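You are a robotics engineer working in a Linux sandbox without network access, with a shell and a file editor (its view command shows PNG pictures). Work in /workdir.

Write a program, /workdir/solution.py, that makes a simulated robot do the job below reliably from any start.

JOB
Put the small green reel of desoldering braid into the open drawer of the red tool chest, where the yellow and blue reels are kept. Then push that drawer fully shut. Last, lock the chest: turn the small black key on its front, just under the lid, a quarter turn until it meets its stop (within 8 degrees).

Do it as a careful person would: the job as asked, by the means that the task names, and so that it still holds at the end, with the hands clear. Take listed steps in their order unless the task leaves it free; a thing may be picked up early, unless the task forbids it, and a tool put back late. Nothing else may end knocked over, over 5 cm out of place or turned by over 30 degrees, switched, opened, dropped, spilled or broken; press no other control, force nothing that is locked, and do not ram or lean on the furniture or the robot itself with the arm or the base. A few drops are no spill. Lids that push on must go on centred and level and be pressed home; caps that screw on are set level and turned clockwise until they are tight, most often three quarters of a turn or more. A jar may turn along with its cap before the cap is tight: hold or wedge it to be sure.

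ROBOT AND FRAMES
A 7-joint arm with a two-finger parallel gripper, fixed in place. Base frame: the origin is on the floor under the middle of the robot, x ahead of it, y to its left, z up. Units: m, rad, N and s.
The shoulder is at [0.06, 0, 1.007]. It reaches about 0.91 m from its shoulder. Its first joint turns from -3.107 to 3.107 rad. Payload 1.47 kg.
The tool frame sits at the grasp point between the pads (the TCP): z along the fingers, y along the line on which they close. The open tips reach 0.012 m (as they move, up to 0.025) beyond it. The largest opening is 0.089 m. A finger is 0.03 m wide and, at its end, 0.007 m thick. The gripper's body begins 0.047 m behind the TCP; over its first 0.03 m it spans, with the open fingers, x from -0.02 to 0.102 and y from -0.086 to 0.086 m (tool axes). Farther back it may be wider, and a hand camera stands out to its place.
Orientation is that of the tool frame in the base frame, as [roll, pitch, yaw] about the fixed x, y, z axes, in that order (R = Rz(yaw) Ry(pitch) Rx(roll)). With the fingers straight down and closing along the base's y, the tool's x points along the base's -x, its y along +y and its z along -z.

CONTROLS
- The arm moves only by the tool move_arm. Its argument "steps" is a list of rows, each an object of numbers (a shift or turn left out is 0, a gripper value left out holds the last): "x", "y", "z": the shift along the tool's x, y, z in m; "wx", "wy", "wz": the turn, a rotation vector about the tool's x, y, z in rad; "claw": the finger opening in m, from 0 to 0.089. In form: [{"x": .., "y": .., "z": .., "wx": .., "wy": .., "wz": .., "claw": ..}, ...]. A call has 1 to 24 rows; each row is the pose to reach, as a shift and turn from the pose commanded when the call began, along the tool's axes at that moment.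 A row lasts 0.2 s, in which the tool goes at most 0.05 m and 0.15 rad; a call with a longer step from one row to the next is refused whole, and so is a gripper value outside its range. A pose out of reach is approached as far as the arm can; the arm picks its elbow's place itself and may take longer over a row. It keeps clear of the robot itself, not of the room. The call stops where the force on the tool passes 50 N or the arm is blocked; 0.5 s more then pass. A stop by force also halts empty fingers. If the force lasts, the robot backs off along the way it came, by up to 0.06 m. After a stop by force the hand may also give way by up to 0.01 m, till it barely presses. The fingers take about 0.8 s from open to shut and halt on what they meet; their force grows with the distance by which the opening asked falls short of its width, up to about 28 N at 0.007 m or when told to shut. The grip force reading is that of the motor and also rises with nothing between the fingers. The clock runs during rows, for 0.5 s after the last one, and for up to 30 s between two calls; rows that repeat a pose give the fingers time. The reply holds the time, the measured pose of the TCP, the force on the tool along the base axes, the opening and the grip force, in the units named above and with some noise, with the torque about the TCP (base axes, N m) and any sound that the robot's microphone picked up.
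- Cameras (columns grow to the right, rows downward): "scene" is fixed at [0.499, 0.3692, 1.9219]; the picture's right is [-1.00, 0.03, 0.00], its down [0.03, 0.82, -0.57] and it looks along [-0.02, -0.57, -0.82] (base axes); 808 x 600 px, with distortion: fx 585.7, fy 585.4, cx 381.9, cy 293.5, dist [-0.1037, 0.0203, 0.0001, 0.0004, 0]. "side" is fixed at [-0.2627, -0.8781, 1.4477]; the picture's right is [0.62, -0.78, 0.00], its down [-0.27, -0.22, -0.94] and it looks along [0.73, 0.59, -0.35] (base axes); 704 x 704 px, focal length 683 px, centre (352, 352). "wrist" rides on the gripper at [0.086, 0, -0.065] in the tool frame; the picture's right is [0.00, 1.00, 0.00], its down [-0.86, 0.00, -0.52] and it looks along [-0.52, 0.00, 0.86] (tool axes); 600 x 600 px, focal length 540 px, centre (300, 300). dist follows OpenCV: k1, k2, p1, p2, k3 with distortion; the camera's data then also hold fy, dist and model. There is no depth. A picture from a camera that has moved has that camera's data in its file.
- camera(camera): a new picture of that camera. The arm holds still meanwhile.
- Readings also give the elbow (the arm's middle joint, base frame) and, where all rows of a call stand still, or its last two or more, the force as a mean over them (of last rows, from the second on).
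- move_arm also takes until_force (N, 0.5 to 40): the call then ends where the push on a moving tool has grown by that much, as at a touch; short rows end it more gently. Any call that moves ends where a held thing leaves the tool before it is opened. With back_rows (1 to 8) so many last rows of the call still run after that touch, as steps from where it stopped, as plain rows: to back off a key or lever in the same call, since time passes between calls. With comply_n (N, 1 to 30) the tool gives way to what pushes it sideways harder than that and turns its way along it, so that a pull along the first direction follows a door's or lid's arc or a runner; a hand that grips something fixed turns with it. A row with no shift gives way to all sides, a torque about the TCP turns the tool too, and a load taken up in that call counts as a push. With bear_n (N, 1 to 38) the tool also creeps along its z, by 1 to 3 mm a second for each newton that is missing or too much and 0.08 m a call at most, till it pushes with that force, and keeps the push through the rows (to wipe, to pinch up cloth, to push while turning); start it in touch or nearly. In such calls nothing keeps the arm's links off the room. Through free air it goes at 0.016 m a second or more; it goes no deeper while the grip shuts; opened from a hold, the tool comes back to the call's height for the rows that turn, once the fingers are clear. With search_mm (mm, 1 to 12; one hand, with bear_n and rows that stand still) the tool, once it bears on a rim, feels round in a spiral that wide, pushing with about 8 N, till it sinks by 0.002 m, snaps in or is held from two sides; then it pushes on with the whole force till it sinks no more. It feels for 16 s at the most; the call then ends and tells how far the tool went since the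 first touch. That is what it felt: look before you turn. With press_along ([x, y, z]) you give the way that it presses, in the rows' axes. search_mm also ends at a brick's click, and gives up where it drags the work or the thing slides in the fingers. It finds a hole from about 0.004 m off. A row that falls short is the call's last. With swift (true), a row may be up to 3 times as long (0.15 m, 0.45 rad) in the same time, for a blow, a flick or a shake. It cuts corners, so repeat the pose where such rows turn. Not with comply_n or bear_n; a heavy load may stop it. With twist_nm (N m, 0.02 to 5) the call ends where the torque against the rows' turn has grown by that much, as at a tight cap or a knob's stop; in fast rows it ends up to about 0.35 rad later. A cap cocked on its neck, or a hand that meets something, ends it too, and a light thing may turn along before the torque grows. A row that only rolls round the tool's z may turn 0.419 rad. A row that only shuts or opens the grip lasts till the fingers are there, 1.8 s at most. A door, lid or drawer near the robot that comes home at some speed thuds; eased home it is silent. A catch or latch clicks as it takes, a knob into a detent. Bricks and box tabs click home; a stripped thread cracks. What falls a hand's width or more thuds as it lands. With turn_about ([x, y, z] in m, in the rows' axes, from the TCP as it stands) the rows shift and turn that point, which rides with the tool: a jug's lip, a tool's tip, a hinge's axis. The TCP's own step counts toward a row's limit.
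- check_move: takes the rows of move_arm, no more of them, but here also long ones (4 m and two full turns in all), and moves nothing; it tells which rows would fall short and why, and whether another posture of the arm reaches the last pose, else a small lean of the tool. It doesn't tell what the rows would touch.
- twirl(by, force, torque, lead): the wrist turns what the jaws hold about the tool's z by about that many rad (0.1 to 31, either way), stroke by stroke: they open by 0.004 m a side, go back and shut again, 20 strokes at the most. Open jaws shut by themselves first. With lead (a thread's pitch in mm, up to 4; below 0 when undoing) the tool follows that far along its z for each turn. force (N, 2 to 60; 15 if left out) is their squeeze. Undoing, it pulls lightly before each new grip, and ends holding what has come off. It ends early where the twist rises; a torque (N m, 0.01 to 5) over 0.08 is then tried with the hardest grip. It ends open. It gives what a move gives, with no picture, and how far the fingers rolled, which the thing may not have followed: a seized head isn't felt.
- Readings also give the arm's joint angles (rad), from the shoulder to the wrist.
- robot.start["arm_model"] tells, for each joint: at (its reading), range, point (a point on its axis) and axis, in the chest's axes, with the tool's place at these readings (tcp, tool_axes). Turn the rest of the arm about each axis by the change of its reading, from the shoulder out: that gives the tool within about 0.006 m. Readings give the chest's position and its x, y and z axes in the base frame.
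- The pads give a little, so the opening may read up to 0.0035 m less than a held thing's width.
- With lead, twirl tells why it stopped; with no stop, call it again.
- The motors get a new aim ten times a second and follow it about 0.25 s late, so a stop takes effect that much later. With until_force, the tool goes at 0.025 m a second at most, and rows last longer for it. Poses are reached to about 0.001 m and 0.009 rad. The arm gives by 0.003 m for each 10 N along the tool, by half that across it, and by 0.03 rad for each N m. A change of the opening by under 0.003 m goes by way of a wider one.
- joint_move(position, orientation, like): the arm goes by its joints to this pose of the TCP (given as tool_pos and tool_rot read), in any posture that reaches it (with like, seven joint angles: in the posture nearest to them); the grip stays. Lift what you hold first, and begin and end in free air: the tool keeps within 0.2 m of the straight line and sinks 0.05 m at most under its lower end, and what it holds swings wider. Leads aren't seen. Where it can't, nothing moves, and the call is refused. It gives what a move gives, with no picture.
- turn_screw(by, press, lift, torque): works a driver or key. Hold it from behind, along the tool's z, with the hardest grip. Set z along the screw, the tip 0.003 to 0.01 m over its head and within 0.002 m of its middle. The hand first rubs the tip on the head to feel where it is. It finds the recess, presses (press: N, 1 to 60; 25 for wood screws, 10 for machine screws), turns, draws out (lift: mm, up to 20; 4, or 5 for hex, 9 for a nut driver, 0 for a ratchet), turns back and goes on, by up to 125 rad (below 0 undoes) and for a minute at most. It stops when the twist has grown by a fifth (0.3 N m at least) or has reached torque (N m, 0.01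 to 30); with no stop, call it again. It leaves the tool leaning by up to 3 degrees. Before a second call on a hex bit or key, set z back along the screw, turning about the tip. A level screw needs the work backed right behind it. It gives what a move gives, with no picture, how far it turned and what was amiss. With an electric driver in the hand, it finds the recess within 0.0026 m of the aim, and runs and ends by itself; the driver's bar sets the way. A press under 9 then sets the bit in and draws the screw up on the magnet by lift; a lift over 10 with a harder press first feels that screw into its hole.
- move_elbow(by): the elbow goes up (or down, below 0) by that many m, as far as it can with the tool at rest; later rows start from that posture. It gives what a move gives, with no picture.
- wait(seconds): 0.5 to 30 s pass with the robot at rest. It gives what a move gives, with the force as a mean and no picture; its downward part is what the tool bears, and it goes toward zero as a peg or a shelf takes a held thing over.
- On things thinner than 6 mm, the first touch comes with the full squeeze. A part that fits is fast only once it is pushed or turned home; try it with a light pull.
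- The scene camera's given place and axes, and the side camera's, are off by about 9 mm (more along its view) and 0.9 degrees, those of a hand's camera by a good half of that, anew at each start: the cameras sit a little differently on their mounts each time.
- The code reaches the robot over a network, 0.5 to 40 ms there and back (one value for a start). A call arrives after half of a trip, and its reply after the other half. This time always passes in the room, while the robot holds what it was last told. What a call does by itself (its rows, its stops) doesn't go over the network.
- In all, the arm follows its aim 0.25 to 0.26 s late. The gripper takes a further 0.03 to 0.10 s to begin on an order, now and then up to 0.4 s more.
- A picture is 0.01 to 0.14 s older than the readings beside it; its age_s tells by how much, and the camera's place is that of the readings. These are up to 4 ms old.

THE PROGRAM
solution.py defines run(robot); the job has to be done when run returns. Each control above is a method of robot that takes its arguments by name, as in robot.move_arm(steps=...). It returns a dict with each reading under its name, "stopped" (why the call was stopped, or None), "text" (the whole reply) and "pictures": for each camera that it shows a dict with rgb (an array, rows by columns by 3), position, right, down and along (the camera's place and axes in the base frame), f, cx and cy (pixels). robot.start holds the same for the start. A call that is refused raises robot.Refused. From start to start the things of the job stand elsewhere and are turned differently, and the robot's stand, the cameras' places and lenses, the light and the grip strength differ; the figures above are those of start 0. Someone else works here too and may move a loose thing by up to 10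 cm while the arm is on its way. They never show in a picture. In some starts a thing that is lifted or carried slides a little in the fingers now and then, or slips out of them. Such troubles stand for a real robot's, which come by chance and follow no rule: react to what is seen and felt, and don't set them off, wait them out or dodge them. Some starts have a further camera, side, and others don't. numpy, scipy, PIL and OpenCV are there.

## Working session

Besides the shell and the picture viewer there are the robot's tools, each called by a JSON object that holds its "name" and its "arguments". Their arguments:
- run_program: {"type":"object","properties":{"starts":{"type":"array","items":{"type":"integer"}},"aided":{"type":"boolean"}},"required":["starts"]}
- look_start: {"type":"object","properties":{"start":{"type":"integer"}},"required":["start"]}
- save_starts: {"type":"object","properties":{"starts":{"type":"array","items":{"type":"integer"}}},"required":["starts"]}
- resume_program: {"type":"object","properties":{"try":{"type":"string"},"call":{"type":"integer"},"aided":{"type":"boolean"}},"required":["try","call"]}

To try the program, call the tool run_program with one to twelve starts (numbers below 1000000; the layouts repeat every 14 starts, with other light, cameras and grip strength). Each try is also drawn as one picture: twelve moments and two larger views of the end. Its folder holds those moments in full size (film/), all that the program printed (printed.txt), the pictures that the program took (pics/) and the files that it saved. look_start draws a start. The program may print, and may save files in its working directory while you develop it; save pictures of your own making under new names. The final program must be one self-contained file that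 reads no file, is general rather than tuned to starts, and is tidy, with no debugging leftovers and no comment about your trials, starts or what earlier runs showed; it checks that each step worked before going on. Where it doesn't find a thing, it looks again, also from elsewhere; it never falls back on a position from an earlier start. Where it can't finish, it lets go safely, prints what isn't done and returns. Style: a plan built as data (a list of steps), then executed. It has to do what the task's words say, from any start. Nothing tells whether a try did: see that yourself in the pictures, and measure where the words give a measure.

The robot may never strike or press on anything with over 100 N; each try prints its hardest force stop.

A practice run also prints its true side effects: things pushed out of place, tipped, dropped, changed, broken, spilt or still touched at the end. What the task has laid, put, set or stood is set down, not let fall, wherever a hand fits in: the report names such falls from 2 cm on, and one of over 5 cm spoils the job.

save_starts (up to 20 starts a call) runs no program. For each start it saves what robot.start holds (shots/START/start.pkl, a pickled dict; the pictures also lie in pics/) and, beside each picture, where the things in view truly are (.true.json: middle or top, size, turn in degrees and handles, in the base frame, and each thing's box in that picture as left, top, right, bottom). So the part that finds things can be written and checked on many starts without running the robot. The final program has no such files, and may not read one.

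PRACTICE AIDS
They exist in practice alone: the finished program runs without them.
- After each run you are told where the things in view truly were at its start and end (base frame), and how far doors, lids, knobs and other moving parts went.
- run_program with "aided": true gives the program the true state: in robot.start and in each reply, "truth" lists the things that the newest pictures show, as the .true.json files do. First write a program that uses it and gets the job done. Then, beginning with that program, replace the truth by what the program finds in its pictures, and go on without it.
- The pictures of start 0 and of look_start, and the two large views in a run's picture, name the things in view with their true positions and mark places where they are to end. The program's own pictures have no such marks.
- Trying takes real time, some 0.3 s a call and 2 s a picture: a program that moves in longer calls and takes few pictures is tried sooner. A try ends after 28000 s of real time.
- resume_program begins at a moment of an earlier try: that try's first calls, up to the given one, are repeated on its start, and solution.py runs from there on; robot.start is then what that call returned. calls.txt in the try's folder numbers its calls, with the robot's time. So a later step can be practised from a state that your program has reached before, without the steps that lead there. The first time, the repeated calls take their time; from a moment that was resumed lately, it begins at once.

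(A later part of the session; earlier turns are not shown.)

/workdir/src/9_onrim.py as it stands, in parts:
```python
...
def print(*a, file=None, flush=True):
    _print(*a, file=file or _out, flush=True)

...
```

{"name": "run_program", "arguments": {"starts": [600,601,602,603,604,605,606,607,608,609,610,611]}}

```text
start 600: the program ran to its end; ended at 110 s after 75 calls; force stops 0; side effects: none; picture: runs/057_start600/film.png
truly, at the start (base frame, m): desoldering braid middle [0.733, -0.245, 0.905], turned -55.0 degrees; inside of the tool chest braid drawer top [0.462, 0.387, 1.114], turned -45.0 degrees; tool chest braid drawer middle [0.442, 0.367, 1.122], slid to 0.15 (shut 0.0, open 0.212); tool chest lock key middle [0.492, 0.347, 1.231], turned to 0.0 degrees (shut 0.0, open 90.0); desoldering braid middle [0.429, 0.354, 1.119], turned -35.0 degrees; desoldering braid middle [0.368, 0.41, 1.119], turned -51.0 degrees; desoldering braid middle [0.494, 0.424, 1.119], turned -39.0 degrees
truly, at the end (base frame, m): desoldering braid middle [0.567, 0.386, 1.119], turned -5.0 degrees; tool chest braid drawer middle [0.548, 0.473, 1.122], slid to -0.0 (shut 0.0, open 0.212); tool chest lock key middle [0.492, 0.347, 1.231], turned to 90.0 degrees (shut 0.0, open 90.0); tool chest tweezers drawer middle [0.548, 0.473, 1.171], slid to 0.0 (shut 0.0, open 0.212); desoldering braid middle [0.535, 0.461, 1.119], turned -35.0 degrees; tool chest lid middle [0.67, 0.397, 1.29], turned to -0.0 degrees (shut 0.0, open 95.0); desoldering braid middle [0.474, 0.516, 1.119], turned -51.0 degrees; flux pen middle [0.705, 0.23, 1.171], turned -40.0 degrees; tool chest drivers drawer middle [0.645, 0.372, 1.067], slid to 0.0 (shut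 0.0, open 0.212); tool chest flux drawer middle [0.746, 0.275, 1.171], slid to 0.0 (shut 0.0, open 0.212); desoldering braid middle [0.6, 0.53, 1.119], turned -39.0 degrees; tool chest stubs drawer middle [0.746, 0.275, 1.122], slid to 0.0 (shut 0.0, open 0.212); tool chest boards drawer middle [0.645, 0.372, 1.006], slid to 0.0 (shut 0.0, open 0.212); flux pen middle [0.251, 0.363, 0.908], turned 35.0 degrees; brass standoff middle [0.325, 0.453, 0.913], turned -45.0 degrees; tool chest spools drawer middle [0.645, 0.372, 0.941], slid to 0.0 (shut 0.0, open 0.212)
truly, parts that move: tool chest braid drawer slides from 0 (shut) to 212 (open) mm: 150 at the start, -0 to 150 on the way, -0 at the end; tool chest lock key turns from 0 (shut) to 90 (open) degrees: 0 at the start, 0 to 90 on the way, 90 at the end; tool chest lid turns from 0 (shut) to 95 (open) degrees: -0 at the start, -0 to -0 on the way, -0 at the end; tool chest tweezers drawer slides from 0 (shut) to 212 (open) mm: 0 at the start, 0 to 0 on the way, 0 at the end; tool chest drivers drawer slides from 0 (shut) to 212 (open) mm: 0 at the start, 0 to 0 on the way, 0 at the end; tool chest flux drawer slides from 0 (shut) to 212 (open) mm: 0 at the start, 0 to 0 on the way, 0 at the end; tool chest stubs drawer slides from 0 (shut) to 212 (open) mm: 0 at the start, 0 to 0 on the way, 0 at the end; tool chest boards drawer slides from 0 (shut) to 212 (open) mm: 0 at the start, 0 to 0 on the way, 0 at the end
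The chest's lock is at [0.503 0.358 1.231] m; its drawer is open by 0.151 m.
The green reel lies at [ 0.732 -0.246  0.905] m, label up.
The green reel lies in the drawer.
The drawer is shut.
The key stands at its stop, turned by 90 degrees.
Done: the reel is in the drawer, the drawer is shut and the chest is locked.

start 601: the program ran to its end; ended at 127 s after 91 calls; force stops 0; side effects: none; picture: runs/057_start601/film.png
truly, at the start (base frame, m): desoldering braid middle [0.563, -0.527, 0.905], turned -144.0 degrees; inside of the tool chest braid drawer top [0.651, 0.047, 1.114], turned -90.0 degrees; tool chest braid drawer middle [0.622, 0.047, 1.122], slid to 0.15 (shut 0.0, open 0.212); tool chest lock key middle [0.643, -0.003, 1.231], turned to 0.0 degrees (shut 0.0, open 90.0); desoldering braid middle [0.6, 0.13, 1.119], turned -96.0 degrees; desoldering braid middle [0.604, 0.047, 1.119], turned -80.0 degrees
truly, at the end (base frame, m): desoldering braid middle [0.724, -0.029, 1.119], turned -116.0 degrees; tool chest braid drawer middle [0.772, 0.047, 1.122], slid to -0.0 (shut 0.0, open 0.212); tool chest lock key middle [0.643, -0.003, 1.231], turned to 90.0 degrees (shut 0.0, open 90.0); tweezers middle [0.75, 0.053, 1.168], turned -91.0 degrees; tool chest tweezers drawer middle [0.772, 0.047, 1.171], slid to 0.0 (shut 0.0, open 0.212); desoldering braid middle [0.754, 0.047, 1.119], turned -80.0 degrees; tool chest lid middle [0.804, -0.093, 1.29], turned to -0.0 degrees (shut 0.0, open 95.0); desoldering braid middle [0.75, 0.13, 1.119], turned -96.0 degrees; tool chest drivers drawer middle [0.769, -0.093, 1.067], slid to 0.0 (shut 0.0, open 0.212); flux pen middle [0.769, -0.234, 1.171], turned -88.0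 degrees; tool chest flux drawer middle [0.772, -0.234, 1.171], slid to 0.0 (shut 0.0, open 0.212); desoldering braid middle [0.849, 0.051, 1.119], turned -84.0 degrees; tool chest stubs drawer middle [0.772, -0.234, 1.122], slid to 0.0 (shut 0.0, open 0.212); tool chest boards drawer middle [0.769, -0.093, 1.006], slid to 0.0 (shut 0.0, open 0.212); desoldering braid middle [0.849, 0.135, 1.119], turned -91.0 degrees; flux pen middle [0.484, 0.179, 0.908], turned -10.0 degrees
truly, parts that move: tool chest braid drawer slides from 0 (shut) to 212 (open) mm: 150 at the start, -0 to 150 on the way, -0 at the end; tool chest lock key turns from 0 (shut) to 90 (open) degrees: 0 at the start, 0 to 90 on the way, 90 at the end; tool chest lid turns from 0 (shut) to 95 (open) degrees: -0 at the start, -0 to -0 on the way, -0 at the end; tool chest tweezers drawer slides from 0 (shut) to 212 (open) mm: 0 at the start, 0 to 0 on the way, 0 at the end; tool chest drivers drawer slides from 0 (shut) to 212 (open) mm: 0 at the start, 0 to 0 on the way, 0 at the end; tool chest flux drawer slides from 0 (shut) to 212 (open) mm: 0 at the start, 0 to 0 on the way, 0 at the end; tool chest boards drawer slides from 0 (shut) to 212 (open) mm: 0 at the start, 0 to 0 on the way, 0 at the end; tool chest stubs drawer slides from 0 (shut) to 212 (open) mm: 0 at the start, 0 to 0 on the way, 0 at the end
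The chest's lock is at [ 0.66  -0.004  1.231] m; its drawer is open by 0.151 m.
The green reel lies at [ 0.563 -0.527  0.905] m, label up.
Could not pick up the reel: the reel has gone from under the hand.
The green reel lies at [ 0.595 -0.457  0.905] m, label up.
The green reel lies in the drawer.
The drawer is shut.
The key stands at its stop, turned by 90 degrees.
Done: the reel is in the drawer, the drawer is shut and the chest is locked.

start 602: the program ran to its end; ended at 132 s after 97 calls; force stops 0; side effects: none; picture: runs/057_start602/film.png
truly, at the start (base frame, m): desoldering braid middle [0.393, -0.708, 0.905], turned -6.0 degrees; inside of the tool chest braid drawer top [0.651, 0.047, 1.114], turned -90.0 degrees; tool chest braid drawer middle [0.622, 0.047, 1.122], slid to 0.15 (shut 0.0, open 0.212); tool chest lock key middle [0.643, -0.003, 1.231], turned to 0.0 degrees (shut 0.0, open 90.0); desoldering braid middle [0.604, 0.047, 1.119], turned -80.0 degrees
truly, at the end (base frame, m): desoldering braid middle [0.725, -0.028, 1.119], turned 0.0 degrees; inside of the tool chest braid drawer top [0.801, 0.047, 1.114], turned -90.0 degrees; tool chest braid drawer middle [0.772, 0.047, 1.122], slid to -0.0 (shut 0.0, open 0.212); tool chest lock key middle [0.643, -0.003, 1.231], turned to 90.0 degrees (shut 0.0, open 90.0); tool chest tweezers drawer middle [0.772, 0.047, 1.171], slid to 0.0 (shut 0.0, open 0.212); desoldering braid middle [0.754, 0.047, 1.119], turned -80.0 degrees; heat tape roll middle [0.81, -0.018, 1.224], turned -83.0 degrees; tool chest lid middle [0.804, -0.093, 1.29], turned to -0.0 degrees (shut 0.0, open 95.0); desoldering braid middle [0.75, 0.129, 1.119], turned -96.0 degrees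; tool chest drivers drawer middle [0.769, -0.093, 1.067], slid to 0.0 (shut 0.0, open 0.212); flux pen middle [0.769, -0.234, 1.171], turned -88.0 degrees; tool chest flux drawer middle [0.772, -0.234, 1.171], slid to 0.0 (shut 0.0, open 0.212); desoldering braid middle [0.849, 0.05, 1.119], turned -84.0 degrees; tool chest stubs drawer middle [0.772, -0.234, 1.122], slid to 0.0 (shut 0.0, open 0.212); tool chest boards drawer middle [0.769, -0.093, 1.006], slid to 0.0 (shut 0.0, open 0.212); desoldering braid middle [0.849, 0.134, 1.119], turned -91.0 degrees
truly, parts that move: tool chest braid drawer slides from 0 (shut) to 212 (open) mm: 150 at the start, -0 to 150 on the way, -0 at the end; tool chest lock key turns from 0 (shut) to 90 (open) degrees: 0 at the start, 0 to 90 on the way, 90 at the end; tool chest lid turns from 0 (shut) to 95 (open) degrees: -0 at the start, -0 to -0 on the way, -0 at the end; tool chest tweezers drawer slides from 0 (shut) to 212 (open) mm: 0 at the start, 0 to 0 on the way, 0 at the end; tool chest drivers drawer slides from 0 (shut) to 212 (open) mm: 0 at the start, 0 to 0 on the way, 0 at the end; tool chest flux drawer slides from 0 (shut) to 212 (open) mm: 0 at the start, 0 to 0 on the way, 0 at the end; tool chest stubs drawer slides from 0 (shut) to 212 (open) mm: 0 at the start, 0 to 0 on the way, 0 at the end; tool chest boards drawer slides from 0 (shut) to 212 (open) mm: 0 at the start, 0 to 0 on the way, 0 at the end
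The chest's lock is at [ 0.659 -0.002  1.231] m; its drawer is open by 0.151 m.
The green reel lies at [ 0.392 -0.706  0.905] m, label up.
Could not pick up the reel: the reel slipped out of the fingers.
The green reel lies at [ 0.377 -0.695  0.905] m, label up.
The green reel lies in the drawer.
The drawer is shut.
The key stands at its stop, turned by 90 degrees.
Done: the reel is in the drawer, the drawer is shut and the chest is locked.

start 603: the program ran to its end; ended at 111 s after 81 calls; force stops 0; side effects: none; picture: runs/057_start603/film.png
truly, at the start (base frame, m): desoldering braid middle [0.474, -0.674, 0.905], turned -8.0 degrees; inside of the tool chest braid drawer top [0.701, 0.047, 1.114], turned -90.0 degrees; tool chest braid drawer middle [0.672, 0.047, 1.122], slid to 0.15 (shut 0.0, open 0.212); tool chest lock key middle [0.693, -0.003, 1.231], turned to 0.0 degrees (shut 0.0, open 90.0)
truly, at the end (base frame, m): desoldering braid middle [0.774, -0.027, 1.119], turned 39.0 degrees; tool chest braid drawer middle [0.822, 0.047, 1.122], slid to -0.0 (shut 0.0, open 0.212); tool chest lock key middle [0.693, -0.003, 1.231], turned to 90.0 degrees (shut 0.0, open 90.0); tool chest tweezers drawer middle [0.822, 0.047, 1.171], slid to 0.0 (shut 0.0, open 0.212); desoldering braid middle [0.804, 0.047, 1.119], turned -80.0 degrees; tool chest lid middle [0.854, -0.093, 1.29], turned to -0.0 degrees (shut 0.0, open 95.0); desoldering braid middle [0.8, 0.129, 1.119], turned -96.0 degrees; flux pen middle [0.761, -0.236, 1.171], turned -85.0 degrees; tool chest drivers drawer middle [0.819, -0.093, 1.067], slid to 0.0 (shut 0.0, open 0.212); tool chest flux drawer middle [0.822, -0.234, 1.171], slid to 0.0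 (shut 0.0, open 0.212); desoldering braid middle [0.899, 0.05, 1.119], turned -84.0 degrees; tool chest stubs drawer middle [0.822, -0.234, 1.122], slid to 0.0 (shut 0.0, open 0.212); tool chest boards drawer middle [0.819, -0.093, 1.006], slid to 0.0 (shut 0.0, open 0.212); desoldering braid middle [0.899, 0.134, 1.119], turned -91.0 degrees; flux pen middle [0.534, 0.179, 0.908], turned -10.0 degrees; tool chest spools drawer middle [0.818, -0.093, 0.941], slid to 0.0 (shut 0.0, open 0.212)
truly, parts that move: tool chest braid drawer slides from 0 (shut) to 212 (open) mm: 150 at the start, -0 to 150 on the way, -0 at the end; tool chest lock key turns from 0 (shut) to 90 (open) degrees: 0 at the start, 0 to 90 on the way, 90 at the end; tool chest lid turns from 0 (shut) to 95 (open) degrees: -0 at the start, -0 to -0 on the way, -0 at the end; tool chest tweezers drawer slides from 0 (shut) to 212 (open) mm: 0 at the start, 0 to 0 on the way, 0 at the end; tool chest drivers drawer slides from 0 (shut) to 212 (open) mm: 0 at the start, 0 to 0 on the way, 0 at the end; tool chest flux drawer slides from 0 (shut) to 212 (open) mm: 0 at the start, 0 to 0 on the way, 0 at the end; tool chest stubs drawer slides from 0 (shut) to 212 (open) mm: 0 at the start, 0 to 0 on the way, 0 at the end; tool chest boards drawer slides from 0 (shut) to 212 (open) mm: 0 at the start, 0 to 0 on the way, 0 at the end
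The chest's lock is at [ 0.71  -0.003  1.231] m; its drawer is open by 0.151 m.
The green reel lies at [ 0.473 -0.673  0.906] m, label up.
The green reel lies in the drawer.
The drawer is shut.
The key stands at its stop, turned by 90 degrees.
Done: the reel is in the drawer, the drawer is shut and the chest is locked.

start 604: the program ran to its end; ended at 110 s after 75 calls; force stops 0; side effects: none; picture: runs/057_start604/film.png
truly, at the start (base frame, m): desoldering braid middle [0.677, 0.025, 0.905], turned -27.0 degrees; inside of the tool chest braid drawer top [0.462, 0.458, 1.114], turned -45.0 degrees; tool chest braid drawer middle [0.441, 0.438, 1.122], slid to 0.15 (shut 0.0, open 0.212); tool chest lock key middle [0.492, 0.417, 1.231], turned to 0.0 degrees (shut 0.0, open 90.0); desoldering braid middle [0.368, 0.481, 1.119], turned -51.0 degrees; desoldering braid middle [0.429, 0.425, 1.119], turned -35.0 degrees
truly, at the end (base frame, m): desoldering braid middle [0.567, 0.459, 1.119], turned 1.0 degrees; tool chest braid drawer middle [0.547, 0.544, 1.122], slid to -0.0 (shut 0.0, open 0.212); tool chest lock key middle [0.492, 0.417, 1.231], turned to 90.0 degrees (shut 0.0, open 90.0); tool chest tweezers drawer middle [0.547, 0.544, 1.171], slid to 0.0 (shut 0.0, open 0.212); desoldering braid middle [0.535, 0.531, 1.119], turned -35.0 degrees; tool chest lid middle [0.669, 0.468, 1.29], turned to -0.0 degrees (shut 0.0, open 95.0); precision screwdriver middle [0.617, 0.416, 1.065], turned -44.0 degrees; desoldering braid middle [0.474, 0.587, 1.119], turned -51.0 degrees; tool chest drivers drawer middle [0.645, 0.443, 1.067], slid to 0.0 (shut 0.0, open 0.212); tool chest flux drawer middle [0.746, 0.346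, 1.171], slid to 0.0 (shut 0.0, open 0.212); desoldering braid middle [0.6, 0.601, 1.119], turned -39.0 degrees; tool chest stubs drawer middle [0.746, 0.346, 1.122], slid to 0.0 (shut 0.0, open 0.212); tool chest boards drawer middle [0.645, 0.443, 1.006], slid to 0.0 (shut 0.0, open 0.212); desoldering braid middle [0.54, 0.66, 1.119], turned -46.0 degrees; flux pen middle [0.251, 0.434, 0.908], turned 35.0 degrees; brass standoff middle [0.325, 0.523, 0.913], turned -45.0 degrees
truly, parts that move: tool chest braid drawer slides from 0 (shut) to 212 (open) mm: 150 at the start, -0 to 150 on the way, -0 at the end; tool chest lock key turns from 0 (shut) to 90 (open) degrees: 0 at the start, 0 to 90 on the way, 90 at the end; tool chest lid turns from 0 (shut) to 95 (open) degrees: -0 at the start, -0 to -0 on the way, -0 at the end; tool chest tweezers drawer slides from 0 (shut) to 212 (open) mm: 0 at the start, 0 to 0 on the way, 0 at the end; tool chest drivers drawer slides from 0 (shut) to 212 (open) mm: 0 at the start, 0 to 0 on the way, 0 at the end; tool chest flux drawer slides from 0 (shut) to 212 (open) mm: 0 at the start, 0 to 0 on the way, 0 at the end; tool chest boards drawer slides from 0 (shut) to 212 (open) mm: 0 at the start, 0 to 0 on the way, 0 at the end; tool chest stubs drawer slides from 0 (shut) to 212 (open) mm: 0 at the start, 0 to 0 on the way, 0 at the end
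The chest's lock is at [0.503 0.429 1.231] m; its drawer is open by 0.150 m.
The green reel lies at [0.676 0.025 0.905] m, label up.
The green reel lies in the drawer.
The drawer is shut.
The key stands at its stop, turned by 90 degrees.
Done: the reel is in the drawer, the drawer is shut and the chest is locked.

start 605: the program ran to its end; ended at 127 s after 92 calls; force stops 0; side effects: none; picture: runs/057_start605/film.png
truly, at the start (base frame, m): desoldering braid middle [-0.001, -0.752, 0.905], turned -60.0 degrees; inside of the tool chest braid drawer top [0.529, -0.462, 1.114], turned -135.0 degrees; tool chest braid drawer middle [0.509, -0.441, 1.122], slid to 0.15 (shut 0.0, open 0.212); tool chest lock key middle [0.488, -0.492, 1.231], turned to 0.0 degrees (shut 0.0, open 90.0)
truly, at the end (base frame, m): desoldering braid middle [0.528, -0.568, 1.119], turned 0.0 degrees; tool chest braid drawer middle [0.615, -0.547, 1.122], slid to -0.0 (shut 0.0, open 0.212); tool chest lock key middle [0.488, -0.492, 1.231], turned to 90.0 degrees (shut 0.0, open 90.0); tool chest tweezers drawer middle [0.615, -0.547, 1.171], slid to 0.0 (shut 0.0, open 0.212); desoldering braid middle [0.602, -0.535, 1.119], turned -125.0 degrees; tool chest lid middle [0.538, -0.669, 1.29], turned to -0.0 degrees (shut 0.0, open 95.0); tweezers middle [0.629, -0.567, 1.168], turned -131.0 degrees; precision screwdriver middle [0.487, -0.617, 1.065], turned -134.0 degrees; desoldering braid middle [0.658, -0.474, 1.119], turned -141.0 degrees; tool chest drivers drawer middle [0.514, -0.645, 1.067], slid to 0.0 (shut 0.0, open 0.212); flux pen middle [0.414, -0.744, 1.171], turned -133.0 degrees; tool chest flux drawer middle [0.416, -0.746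, 1.171], slid to 0.0 (shut 0.0, open 0.212); desoldering braid middle [0.672, -0.6, 1.119], turned -129.0 degrees; tool chest stubs drawer middle [0.416, -0.746, 1.122], slid to 0.0 (shut 0.0, open 0.212); tool chest boards drawer middle [0.513, -0.645, 1.006], slid to 0.0 (shut 0.0, open 0.212); desoldering braid middle [0.731, -0.54, 1.119], turned -136.0 degrees
truly, parts that move: tool chest braid drawer slides from 0 (shut) to 212 (open) mm: 150 at the start, -0 to 150 on the way, -0 at the end; tool chest lock key turns from 0 (shut) to 90 (open) degrees: 0 at the start, 0 to 90 on the way, 90 at the end; tool chest tweezers drawer slides from 0 (shut) to 212 (open) mm: 0 at the start, 0 to 0 on the way, 0 at the end; tool chest lid turns from 0 (shut) to 95 (open) degrees: -0 at the start, -0 to -0 on the way, -0 at the end; tool chest drivers drawer slides from 0 (shut) to 212 (open) mm: 0 at the start, 0 to 0 on the way, 0 at the end; tool chest flux drawer slides from 0 (shut) to 212 (open) mm: 0 at the start, 0 to 0 on the way, 0 at the end; tool chest boards drawer slides from 0 (shut) to 212 (open) mm: 0 at the start, 0 to 0 on the way, 0 at the end; tool chest stubs drawer slides from 0 (shut) to 212 (open) mm: 0 at the start, 0 to 0 on the way, 0 at the end
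The chest's lock is at [ 0.5   -0.504  1.231] m; its drawer is open by 0.150 m.
The green reel lies at [-0.001 -0.751  0.906] m, label up.
Could not carry the reel to the drawer: the reel slipped out of the fingers.
The green reel lies at [ 0.259 -0.546  0.906] m, label up.
The green reel lies in the drawer.
The drawer is shut.
The key stands at its stop, turned by 90 degrees.
Done: the reel is in the drawer, the drawer is shut and the chest is locked.

start 606: the program ran to its end; ended at 113 s after 75 calls; force stops 0; side effects: none; picture: runs/057_start606/film.png
truly, at the start (base frame, m): desoldering braid middle [0.808, -0.198, 0.905], turned 75.0 degrees; inside of the tool chest braid drawer top [0.462, 0.529, 1.114], turned -45.0 degrees; tool chest braid drawer middle [0.441, 0.509, 1.122], slid to 0.15 (shut 0.0, open 0.212); tool chest lock key middle [0.492, 0.488, 1.231], turned to 0.0 degrees (shut 0.0, open 90.0)
truly, at the end (base frame, m): desoldering braid middle [0.569, 0.53, 1.119], turned 75.0 degrees; tool chest braid drawer middle [0.547, 0.615, 1.122], slid to -0.0 (shut 0.0, open 0.212); tool chest lock key middle [0.492, 0.488, 1.231], turned to 90.0 degrees (shut 0.0, open 90.0); tool chest tweezers drawer middle [0.547, 0.615, 1.171], slid to 0.0 (shut 0.0, open 0.212); desoldering braid middle [0.535, 0.602, 1.119], turned -35.0 degrees; tool chest lid middle [0.669, 0.538, 1.29], turned to -0.0 degrees (shut 0.0, open 95.0); desoldering braid middle [0.474, 0.658, 1.119], turned -51.0 degrees; flux pen middle [0.704, 0.371, 1.171], turned -40.0 degrees; tool chest drivers drawer middle [0.645, 0.514, 1.067], slid to 0.0 (shut 0.0, open 0.212); tool chest flux drawer middle [0.746, 0.416, 1.171], slid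 to 0.0 (shut 0.0, open 0.212); desoldering braid middle [0.6, 0.672, 1.119], turned -39.0 degrees; tool chest stubs drawer middle [0.746, 0.416, 1.122], slid to 0.0 (shut 0.0, open 0.212); tool chest boards drawer middle [0.645, 0.514, 1.006], slid to 0.0 (shut 0.0, open 0.212); desoldering braid middle [0.54, 0.731, 1.119], turned -46.0 degrees; flux pen middle [0.251, 0.504, 0.908], turned 35.0 degrees; tool chest spools drawer middle [0.644, 0.513, 0.941], slid to 0.0 (shut 0.0, open 0.212)
truly, parts that move: tool chest braid drawer slides from 0 (shut) to 212 (open) mm: 150 at the start, -0 to 150 on the way, -0 at the end; tool chest lock key turns from 0 (shut) to 90 (open) degrees: 0 at the start, 0 to 90 on the way, 90 at the end; tool chest lid turns from 0 (shut) to 95 (open) degrees: -0 at the start, -0 to -0 on the way, -0 at the end; tool chest tweezers drawer slides from 0 (shut) to 212 (open) mm: 0 at the start, 0 to 0 on the way, 0 at the end; tool chest drivers drawer slides from 0 (shut) to 212 (open) mm: 0 at the start, 0 to 0 on the way, 0 at the end; tool chest flux drawer slides from 0 (shut) to 212 (open) mm: 0 at the start, 0 to 0 on the way, 0 at the end; tool chest boards drawer slides from 0 (shut) to 212 (open) mm: 0 at the start, 0 to 0 on the way, 0 at the end; tool chest stubs drawer slides from 0 (shut) to 212 (open) mm: 0 at the start, 0 to 0 on the way, 0 at the end
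The chest's lock is at [0.503 0.5   1.231] m; its drawer is open by 0.149 m.
The green reel lies at [ 0.808 -0.197  0.905] m, label up.
The green reel lies in the drawer.
The drawer is shut.
The key stands at its stop, turned by 90 degrees.
Done: the reel is in the drawer, the drawer is shut and the chest is locked.

start 607: the program ran to its end; ended at 110 s after 80 calls; force stops 0; side effects: none; picture: runs/057_start607/film.png
truly, at the start (base frame, m): desoldering braid middle [0.089, -0.809, 0.905], turned -156.0 degrees; inside of the tool chest braid drawer top [0.564, -0.497, 1.114], turned -135.0 degrees; tool chest braid drawer middle [0.544, -0.477, 1.122], slid to 0.15 (shut 0.0, open 0.212); tool chest lock key middle [0.523, -0.527, 1.231], turned to 0.0 degrees (shut 0.0, open 90.0)
truly, at the end (base frame, m): desoldering braid middle [0.563, -0.603, 1.119], turned -128.0 degrees; tool chest braid drawer middle [0.65, -0.583, 1.122], slid to -0.0 (shut 0.0, open 0.212); tool chest lock key middle [0.523, -0.527, 1.231], turned to 90.0 degrees (shut 0.0, open 90.0); tool chest tweezers drawer middle [0.65, -0.583, 1.171], slid to 0.0 (shut 0.0, open 0.212); desoldering braid middle [0.637, -0.57, 1.119], turned -125.0 degrees; tool chest lid middle [0.574, -0.705, 1.29], turned to -0.0 degrees (shut 0.0, open 95.0); precision screwdriver middle [0.522, -0.653, 1.065], turned -134.0 degrees; desoldering braid middle [0.693, -0.51, 1.119], turned -141.0 degrees; flux pen middle [0.406, -0.74, 1.171], turned -130.0 degrees; tool chest drivers drawer middle [0.549, -0.68, 1.067], slid to 0.0 (shut 0.0, open 0.212); tool chest flux drawer middle [0.452, -0.782, 1.171], slid to 0.0 (shut 0.0, open 0.212); desoldering braid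 middle [0.707, -0.635, 1.119], turned -129.0 degrees; tool chest stubs drawer middle [0.452, -0.782, 1.122], slid to 0.0 (shut 0.0, open 0.212); tool chest boards drawer middle [0.549, -0.68, 1.006], slid to 0.0 (shut 0.0, open 0.212); desoldering braid middle [0.766, -0.576, 1.119], turned -136.0 degrees; flux pen middle [0.54, -0.286, 0.908], turned -55.0 degrees
truly, parts that move: tool chest braid drawer slides from 0 (shut) to 212 (open) mm: 150 at the start, -0 to 150 on the way, -0 at the end; tool chest lock key turns from 0 (shut) to 90 (open) degrees: 0 at the start, 0 to 90 on the way, 90 at the end; tool chest lid turns from 0 (shut) to 95 (open) degrees: -0 at the start, -0 to -0 on the way, -0 at the end; tool chest tweezers drawer slides from 0 (shut) to 212 (open) mm: 0 at the start, 0 to 0 on the way, 0 at the end; tool chest drivers drawer slides from 0 (shut) to 212 (open) mm: 0 at the start, 0 to 0 on the way, 0 at the end; tool chest flux drawer slides from 0 (shut) to 212 (open) mm: 0 at the start, 0 to 0 on the way, 0 at the end; tool chest stubs drawer slides from 0 (shut) to 212 (open) mm: 0 at the start, 0 to 0 on the way, 0 at the end; tool chest boards drawer slides from 0 (shut) to 212 (open) mm: 0 at the start, 0 to 0 on the way, 0 at the end
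The chest's lock is at [ 0.534 -0.538  1.231] m; its drawer is open by 0.150 m.
The green reel lies at [ 0.088 -0.807  0.906] m, label up.
The green reel lies in the drawer.
The drawer is shut.
The key stands at its stop, turned by 90 degrees.
Done: the reel is in the drawer, the drawer is shut and the chest is locked.

start 608: the program ran to its end; ended at 131 s after 93 calls; force stops 0; side effects: none; picture: runs/057_start608/film.png
truly, at the start (base frame, m): desoldering braid middle [0.034, -0.728, 0.905], turned 125.0 degrees; inside of the tool chest braid drawer top [0.494, -0.497, 1.114], turned -135.0 degrees; tool chest braid drawer middle [0.473, -0.477, 1.122], slid to 0.15 (shut 0.0, open 0.212); tool chest lock key middle [0.453, -0.527, 1.231], turned to 0.0 degrees (shut 0.0, open 90.0); desoldering braid middle [0.461, -0.464, 1.119], turned -125.0 degrees; desoldering braid middle [0.516, -0.404, 1.119], turned -141.0 degrees
truly, at the end (base frame, m): desoldering braid middle [0.492, -0.601, 1.119], turned 170.0 degrees; tool chest braid drawer middle [0.58, -0.583, 1.122], slid to -0.0 (shut 0.0, open 0.212); tool chest lock key middle [0.453, -0.527, 1.231], turned to 90.0 degrees (shut 0.0, open 90.0); tool chest tweezers drawer middle [0.58, -0.583, 1.171], slid to 0.0 (shut 0.0, open 0.212); desoldering braid middle [0.567, -0.57, 1.119], turned -125.0 degrees; tool chest lid middle [0.503, -0.705, 1.29], turned to -0.0 degrees (shut 0.0, open 95.0); desoldering braid middle [0.622, -0.51, 1.119], turned -141.0 degrees; tool chest drivers drawer middle [0.478, -0.68, 1.067], slid to 0.0 (shut 0.0, open 0.212); tool chest flux drawer middle [0.381, -0.782, 1.171], slid to 0.0 (shut 0.0, open 0.212); desoldering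 braid middle [0.636, -0.635, 1.119], turned -129.0 degrees; tool chest stubs drawer middle [0.381, -0.782, 1.122], slid to 0.0 (shut 0.0, open 0.212); tool chest boards drawer middle [0.478, -0.68, 1.006], slid to 0.0 (shut 0.0, open 0.212); desoldering braid middle [0.695, -0.576, 1.119], turned -136.0 degrees; flux pen middle [0.469, -0.286, 0.908], turned -55.0 degrees; brass standoff middle [0.559, -0.361, 0.913], turned -135.0 degrees; tool chest spools drawer middle [0.478, -0.68, 0.941], slid to 0.0 (shut 0.0, open 0.212)
truly, parts that move: tool chest braid drawer slides from 0 (shut) to 212 (open) mm: 150 at the start, -0 to 150 on the way, -0 at the end; tool chest lock key turns from 0 (shut) to 90 (open) degrees: 0 at the start, 0 to 90 on the way, 90 at the end; tool chest lid turns from 0 (shut) to 95 (open) degrees: -0 at the start, -0 to -0 on the way, -0 at the end; tool chest tweezers drawer slides from 0 (shut) to 212 (open) mm: 0 at the start, 0 to 0 on the way, 0 at the end; tool chest flux drawer slides from 0 (shut) to 212 (open) mm: 0 at the start, 0 to 0 on the way, 0 at the end; tool chest drivers drawer slides from 0 (shut) to 212 (open) mm: 0 at the start, 0 to 0 on the way, 0 at the end; tool chest boards drawer slides from 0 (shut) to 212 (open) mm: 0 at the start, 0 to 0 on the way, 0 at the end; tool chest stubs drawer slides from 0 (shut) to 212 (open) mm: 0 at the start, 0 to 0 on the way, 0 at the end
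The chest's lock is at [ 0.465 -0.539  1.231] m; its drawer is open by 0.151 m.
The green reel lies at [ 0.035 -0.728  0.905] m, label up.
Could not carry the reel to the drawer: the reel slipped out of the fingers.
The green reel lies at [ 0.216 -0.581  0.905] m, label up.
The green reel lies in the drawer.
The drawer is shut.
The key stands at its stop, turned by 90 degrees.
Done: the reel is in the drawer, the drawer is shut and the chest is locked.

start 609: the program ran to its end; ended at 147 s after 105 calls; force stops 0; side effects: none; picture: runs/057_start609/film.png
truly, at the start (base frame, m): desoldering braid middle [0.512, -0.417, 0.905], turned -130.0 degrees; inside of the tool chest braid drawer top [0.751, 0.097, 1.114], turned -90.0 degrees; tool chest braid drawer middle [0.722, 0.097, 1.122], slid to 0.15 (shut 0.0, open 0.212); tool chest lock key middle [0.743, 0.047, 1.231], turned to 0.0 degrees (shut 0.0, open 90.0)
truly, at the end (base frame, m): desoldering braid middle [0.824, 0.021, 1.119], turned -120.0 degrees; tool chest braid drawer middle [0.872, 0.097, 1.122], slid to -0.0 (shut 0.0, open 0.212); tool chest lock key middle [0.743, 0.047, 1.231], turned to 90.0 degrees (shut 0.0, open 90.0); tool chest tweezers drawer middle [0.872, 0.097, 1.171], slid to 0.0 (shut 0.0, open 0.212); desoldering braid middle [0.854, 0.097, 1.119], turned -80.0 degrees; tool chest lid middle [0.904, -0.043, 1.29], turned to -0.0 degrees (shut 0.0, open 95.0); desoldering braid middle [0.85, 0.179, 1.119], turned -96.0 degrees; tool chest drivers drawer middle [0.869, -0.043, 1.067], slid to 0.0 (shut 0.0, open 0.212); tool chest flux drawer middle [0.872, -0.184, 1.171], slid to 0.0 (shut 0.0, open 0.212); tool chest stubs drawer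 middle [0.872, -0.184, 1.122], slid to 0.0 (shut 0.0, open 0.212); tool chest boards drawer middle [0.869, -0.043, 1.006], slid to 0.0 (shut 0.0, open 0.212); desoldering braid middle [0.949, 0.184, 1.119], turned -91.0 degrees; flux pen middle [0.584, 0.229, 0.908], turned -10.0 degrees; brass standoff middle [0.7, 0.24, 0.913], turned -90.0 degrees; tool chest spools drawer middle [0.868, -0.043, 0.941], slid to 0.0 (shut 0.0, open 0.212)
truly, parts that move: tool chest braid drawer slides from 0 (shut) to 212 (open) mm: 150 at the start, -0 to 150 on the way, -0 at the end; tool chest lock key turns from 0 (shut) to 90 (open) degrees: 0 at the start, 0 to 90 on the way, 90 at the end; tool chest lid turns from 0 (shut) to 95 (open) degrees: -0 at the start, -0 to -0 on the way, -0 at the end; tool chest tweezers drawer slides from 0 (shut) to 212 (open) mm: 0 at the start, 0 to 0 on the way, 0 at the end; tool chest drivers drawer slides from 0 (shut) to 212 (open) mm: 0 at the start, 0 to 0 on the way, 0 at the end; tool chest flux drawer slides from 0 (shut) to 212 (open) mm: 0 at the start, 0 to 0 on the way, 0 at the end; tool chest stubs drawer slides from 0 (shut) to 212 (open) mm: 0 at the start, 0 to 0 on the way, 0 at the end; tool chest boards drawer slides from 0 (shut) to 212 (open) mm: 0 at the start, 0 to 0 on the way, 0 at the end
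The chest's lock is at [0.761 0.047 1.231] m; its drawer is open by 0.151 m.
The green reel lies at [ 0.513 -0.416  0.906] m, label up.
Could not pick up the reel: the reel slipped out of the fingers.
The green reel lies at [ 0.504 -0.401  0.906] m, label up.
Could not pick up the reel: the reel slipped out of the fingers.
The green reel lies at [ 0.489 -0.391  0.906] m, label up.
The green reel lies in the drawer.
The drawer is shut.
The key stands at its stop, turned by 90 degrees.
Done: the reel is in the drawer, the drawer is shut and the chest is locked.

start 610: the program ran to its end; ended at 110 s after 75 calls; force stops 0; side effects: none; picture: runs/057_start610/film.png
truly, at the start (base frame, m): desoldering braid middle [-0.01, -0.791, 0.905], turned -139.0 degrees; inside of the tool chest braid drawer top [0.564, -0.497, 1.114], turned -135.0 degrees; tool chest braid drawer middle [0.544, -0.477, 1.122], slid to 0.15 (shut 0.0, open 0.212); tool chest lock key middle [0.523, -0.527, 1.231], turned to 0.0 degrees (shut 0.0, open 90.0)
truly, at the end (base frame, m): desoldering braid middle [0.564, -0.603, 1.119], turned -104.0 degrees; tool chest braid drawer middle [0.65, -0.583, 1.122], slid to -0.0 (shut 0.0, open 0.212); tool chest lock key middle [0.523, -0.527, 1.231], turned to 90.0 degrees (shut 0.0, open 90.0); tool chest tweezers drawer middle [0.65, -0.583, 1.171], slid to 0.0 (shut 0.0, open 0.212); desoldering braid middle [0.637, -0.57, 1.119], turned -125.0 degrees; tool chest lid middle [0.574, -0.705, 1.29], turned to -0.0 degrees (shut 0.0, open 95.0); precision screwdriver middle [0.522, -0.653, 1.065], turned -134.0 degrees; flux pen middle [0.406, -0.74, 1.171], turned -130.0 degrees; tool chest drivers drawer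 middle [0.549, -0.68, 1.067], slid to 0.0 (shut 0.0, open 0.212); tool chest flux drawer middle [0.452, -0.782, 1.171], slid to 0.0 (shut 0.0, open 0.212); precision screwdriver middle [0.57, -0.704, 1.065], turned -136.0 degrees; cable stub middle [0.513, -0.757, 1.117], turned -133.0 degrees; desoldering braid middle [0.707, -0.635, 1.119], turned -129.0 degrees; tool chest stubs drawer middle [0.452, -0.782, 1.122], slid to 0.0 (shut 0.0, open 0.212); tool chest boards drawer middle [0.549, -0.68, 1.006], slid to 0.0 (shut 0.0, open 0.212); desoldering braid middle [0.766, -0.576, 1.119], turned -136.0 degrees
truly, parts that move: tool chest braid drawer slides from 0 (shut) to 212 (open) mm: 150 at the start, -0 to 150 on the way, -0 at the end; tool chest lock key turns from 0 (shut) to 90 (open) degrees: 0 at the start, 0 to 90 on the way, 90 at the end; tool chest tweezers drawer slides from 0 (shut) to 212 (open) mm: 0 at the start, 0 to 0 on the way, 0 at the end; tool chest lid turns from 0 (shut) to 95 (open) degrees: -0 at the start, -0 to -0 on the way, -0 at the end; tool chest drivers drawer slides from 0 (shut) to 212 (open) mm: 0 at the start, 0 to 0 on the way, 0 at the end; tool chest flux drawer slides from 0 (shut) to 212 (open) mm: 0 at the start, 0 to 0 on the way, 0 at the end; tool chest stubs drawer slides from 0 (shut) to 212 (open) mm: 0 at the start, 0 to 0 on the way, 0 at the end; tool chest boards drawer slides from 0 (shut) to 212 (open) mm: 0 at the start, 0 to 0 on the way, 0 at the end
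The chest's lock is at [ 0.536 -0.539  1.231] m; its drawer is open by 0.150 m.
The green reel lies at [-0.01  -0.791  0.905] m, label up.
The green reel lies in the drawer.
The drawer is shut.
The key stands at its stop, turned by 90 degrees.
Done: the reel is in the drawer, the drawer is shut and the chest is locked.

start 611: the program ran to its end; ended at 112 s after 75 calls; force stops 0; side effects: none; picture: runs/057_start611/film.png
truly, at the start (base frame, m): desoldering braid middle [0.02, -0.682, 0.905], turned 100.0 degrees; inside of the tool chest braid drawer top [0.529, -0.532, 1.114], turned -135.0 degrees; tool chest braid drawer middle [0.509, -0.512, 1.122], slid to 0.15 (shut 0.0, open 0.212); tool chest lock key middle [0.488, -0.563, 1.231], turned to 0.0 degrees (shut 0.0, open 90.0); desoldering braid middle [0.496, -0.5, 1.119], turned -125.0 degrees; desoldering braid middle [0.552, -0.439, 1.119], turned -141.0 degrees
truly, at the end (base frame, m): desoldering braid middle [0.526, -0.637, 1.119], turned 134.0 degrees; tool chest braid drawer middle [0.615, -0.618, 1.122], slid to -0.0 (shut 0.0, open 0.212); tool chest lock key middle [0.488, -0.563, 1.231], turned to 90.0 degrees (shut 0.0, open 90.0); tool chest tweezers drawer middle [0.615, -0.618, 1.171], slid to 0.0 (shut 0.0, open 0.212); desoldering braid middle [0.602, -0.606, 1.119], turned -125.0 degrees; tool chest lid middle [0.538, -0.74, 1.29], turned to -0.0 degrees (shut 0.0, open 95.0); precision screwdriver middle [0.487, -0.688, 1.065], turned -134.0 degrees; desoldering braid middle [0.658, -0.545, 1.119], turned -141.0 degrees; tool chest drivers drawer middle [0.514, -0.716, 1.067], slid to 0.0 (shut 0.0, open 0.212); flux pen middle [0.414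, -0.815, 1.171], turned -133.0 degrees; tool chest flux drawer middle [0.416, -0.817, 1.171], slid to 0.0 (shut 0.0, open 0.212); desoldering braid middle [0.672, -0.671, 1.119], turned -129.0 degrees; tool chest stubs drawer middle [0.416, -0.817, 1.122], slid to 0.0 (shut 0.0, open 0.212); tool chest boards drawer middle [0.513, -0.715, 1.006], slid to 0.0 (shut 0.0, open 0.212); flux pen middle [0.504, -0.321, 0.908], turned -55.0 degrees; brass standoff middle [0.594, -0.396, 0.913], turned -135.0 degrees
truly, parts that move: tool chest braid drawer slides from 0 (shut) to 212 (open) mm: 150 at the start, -0 to 150 on the way, -0 at the end; tool chest lock key turns from 0 (shut) to 90 (open) degrees: 0 at the start, 0 to 90 on the way, 90 at the end; tool chest lid turns from 0 (shut) to 95 (open) degrees: -0 at the start, -0 to -0 on the way, -0 at the end; tool chest tweezers drawer slides from 0 (shut) to 212 (open) mm: 0 at the start, 0 to 0 on the way, 0 at the end; tool chest flux drawer slides from 0 (shut) to 212 (open) mm: 0 at the start, 0 to 0 on the way, 0 at the end; tool chest drivers drawer slides from 0 (shut) to 212 (open) mm: 0 at the start, 0 to 0 on the way, 0 at the end; tool chest stubs drawer slides from 0 (shut) to 212 (open) mm: 0 at the start, 0 to 0 on the way, 0 at the end; tool chest boards drawer slides from 0 (shut) to 212 (open) mm: 0 at the start, 0 to 0 on the way, 0 at the end
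The chest's lock is at [ 0.498 -0.574  1.231] m; its drawer is open by 0.149 m.
The green reel lies at [ 0.019 -0.683  0.906] m, label up.
The green reel lies in the drawer.
The drawer is shut.
The key stands at its stop, turned by 92 degrees.
Done: the reel is in the drawer, the drawer is shut and the chest is locked.
```

```bash
cd /workdir && md5sum solution.py final_candidate_5.py && wc -l solution.py && python3 -c "import ast;ast.parse(open('solution.py').read());print('ok')" && grep -nE "open\(|truth|pickle|imwrite|imread|np\.load|\.save" solution.py | head
```

```text
c438d1ff3c9c3f800860a4c78ce219bc  solution.py
c438d1ff3c9c3f800860a4c78ce219bc  final_candidate_5.py
1266 solution.py
ok
```

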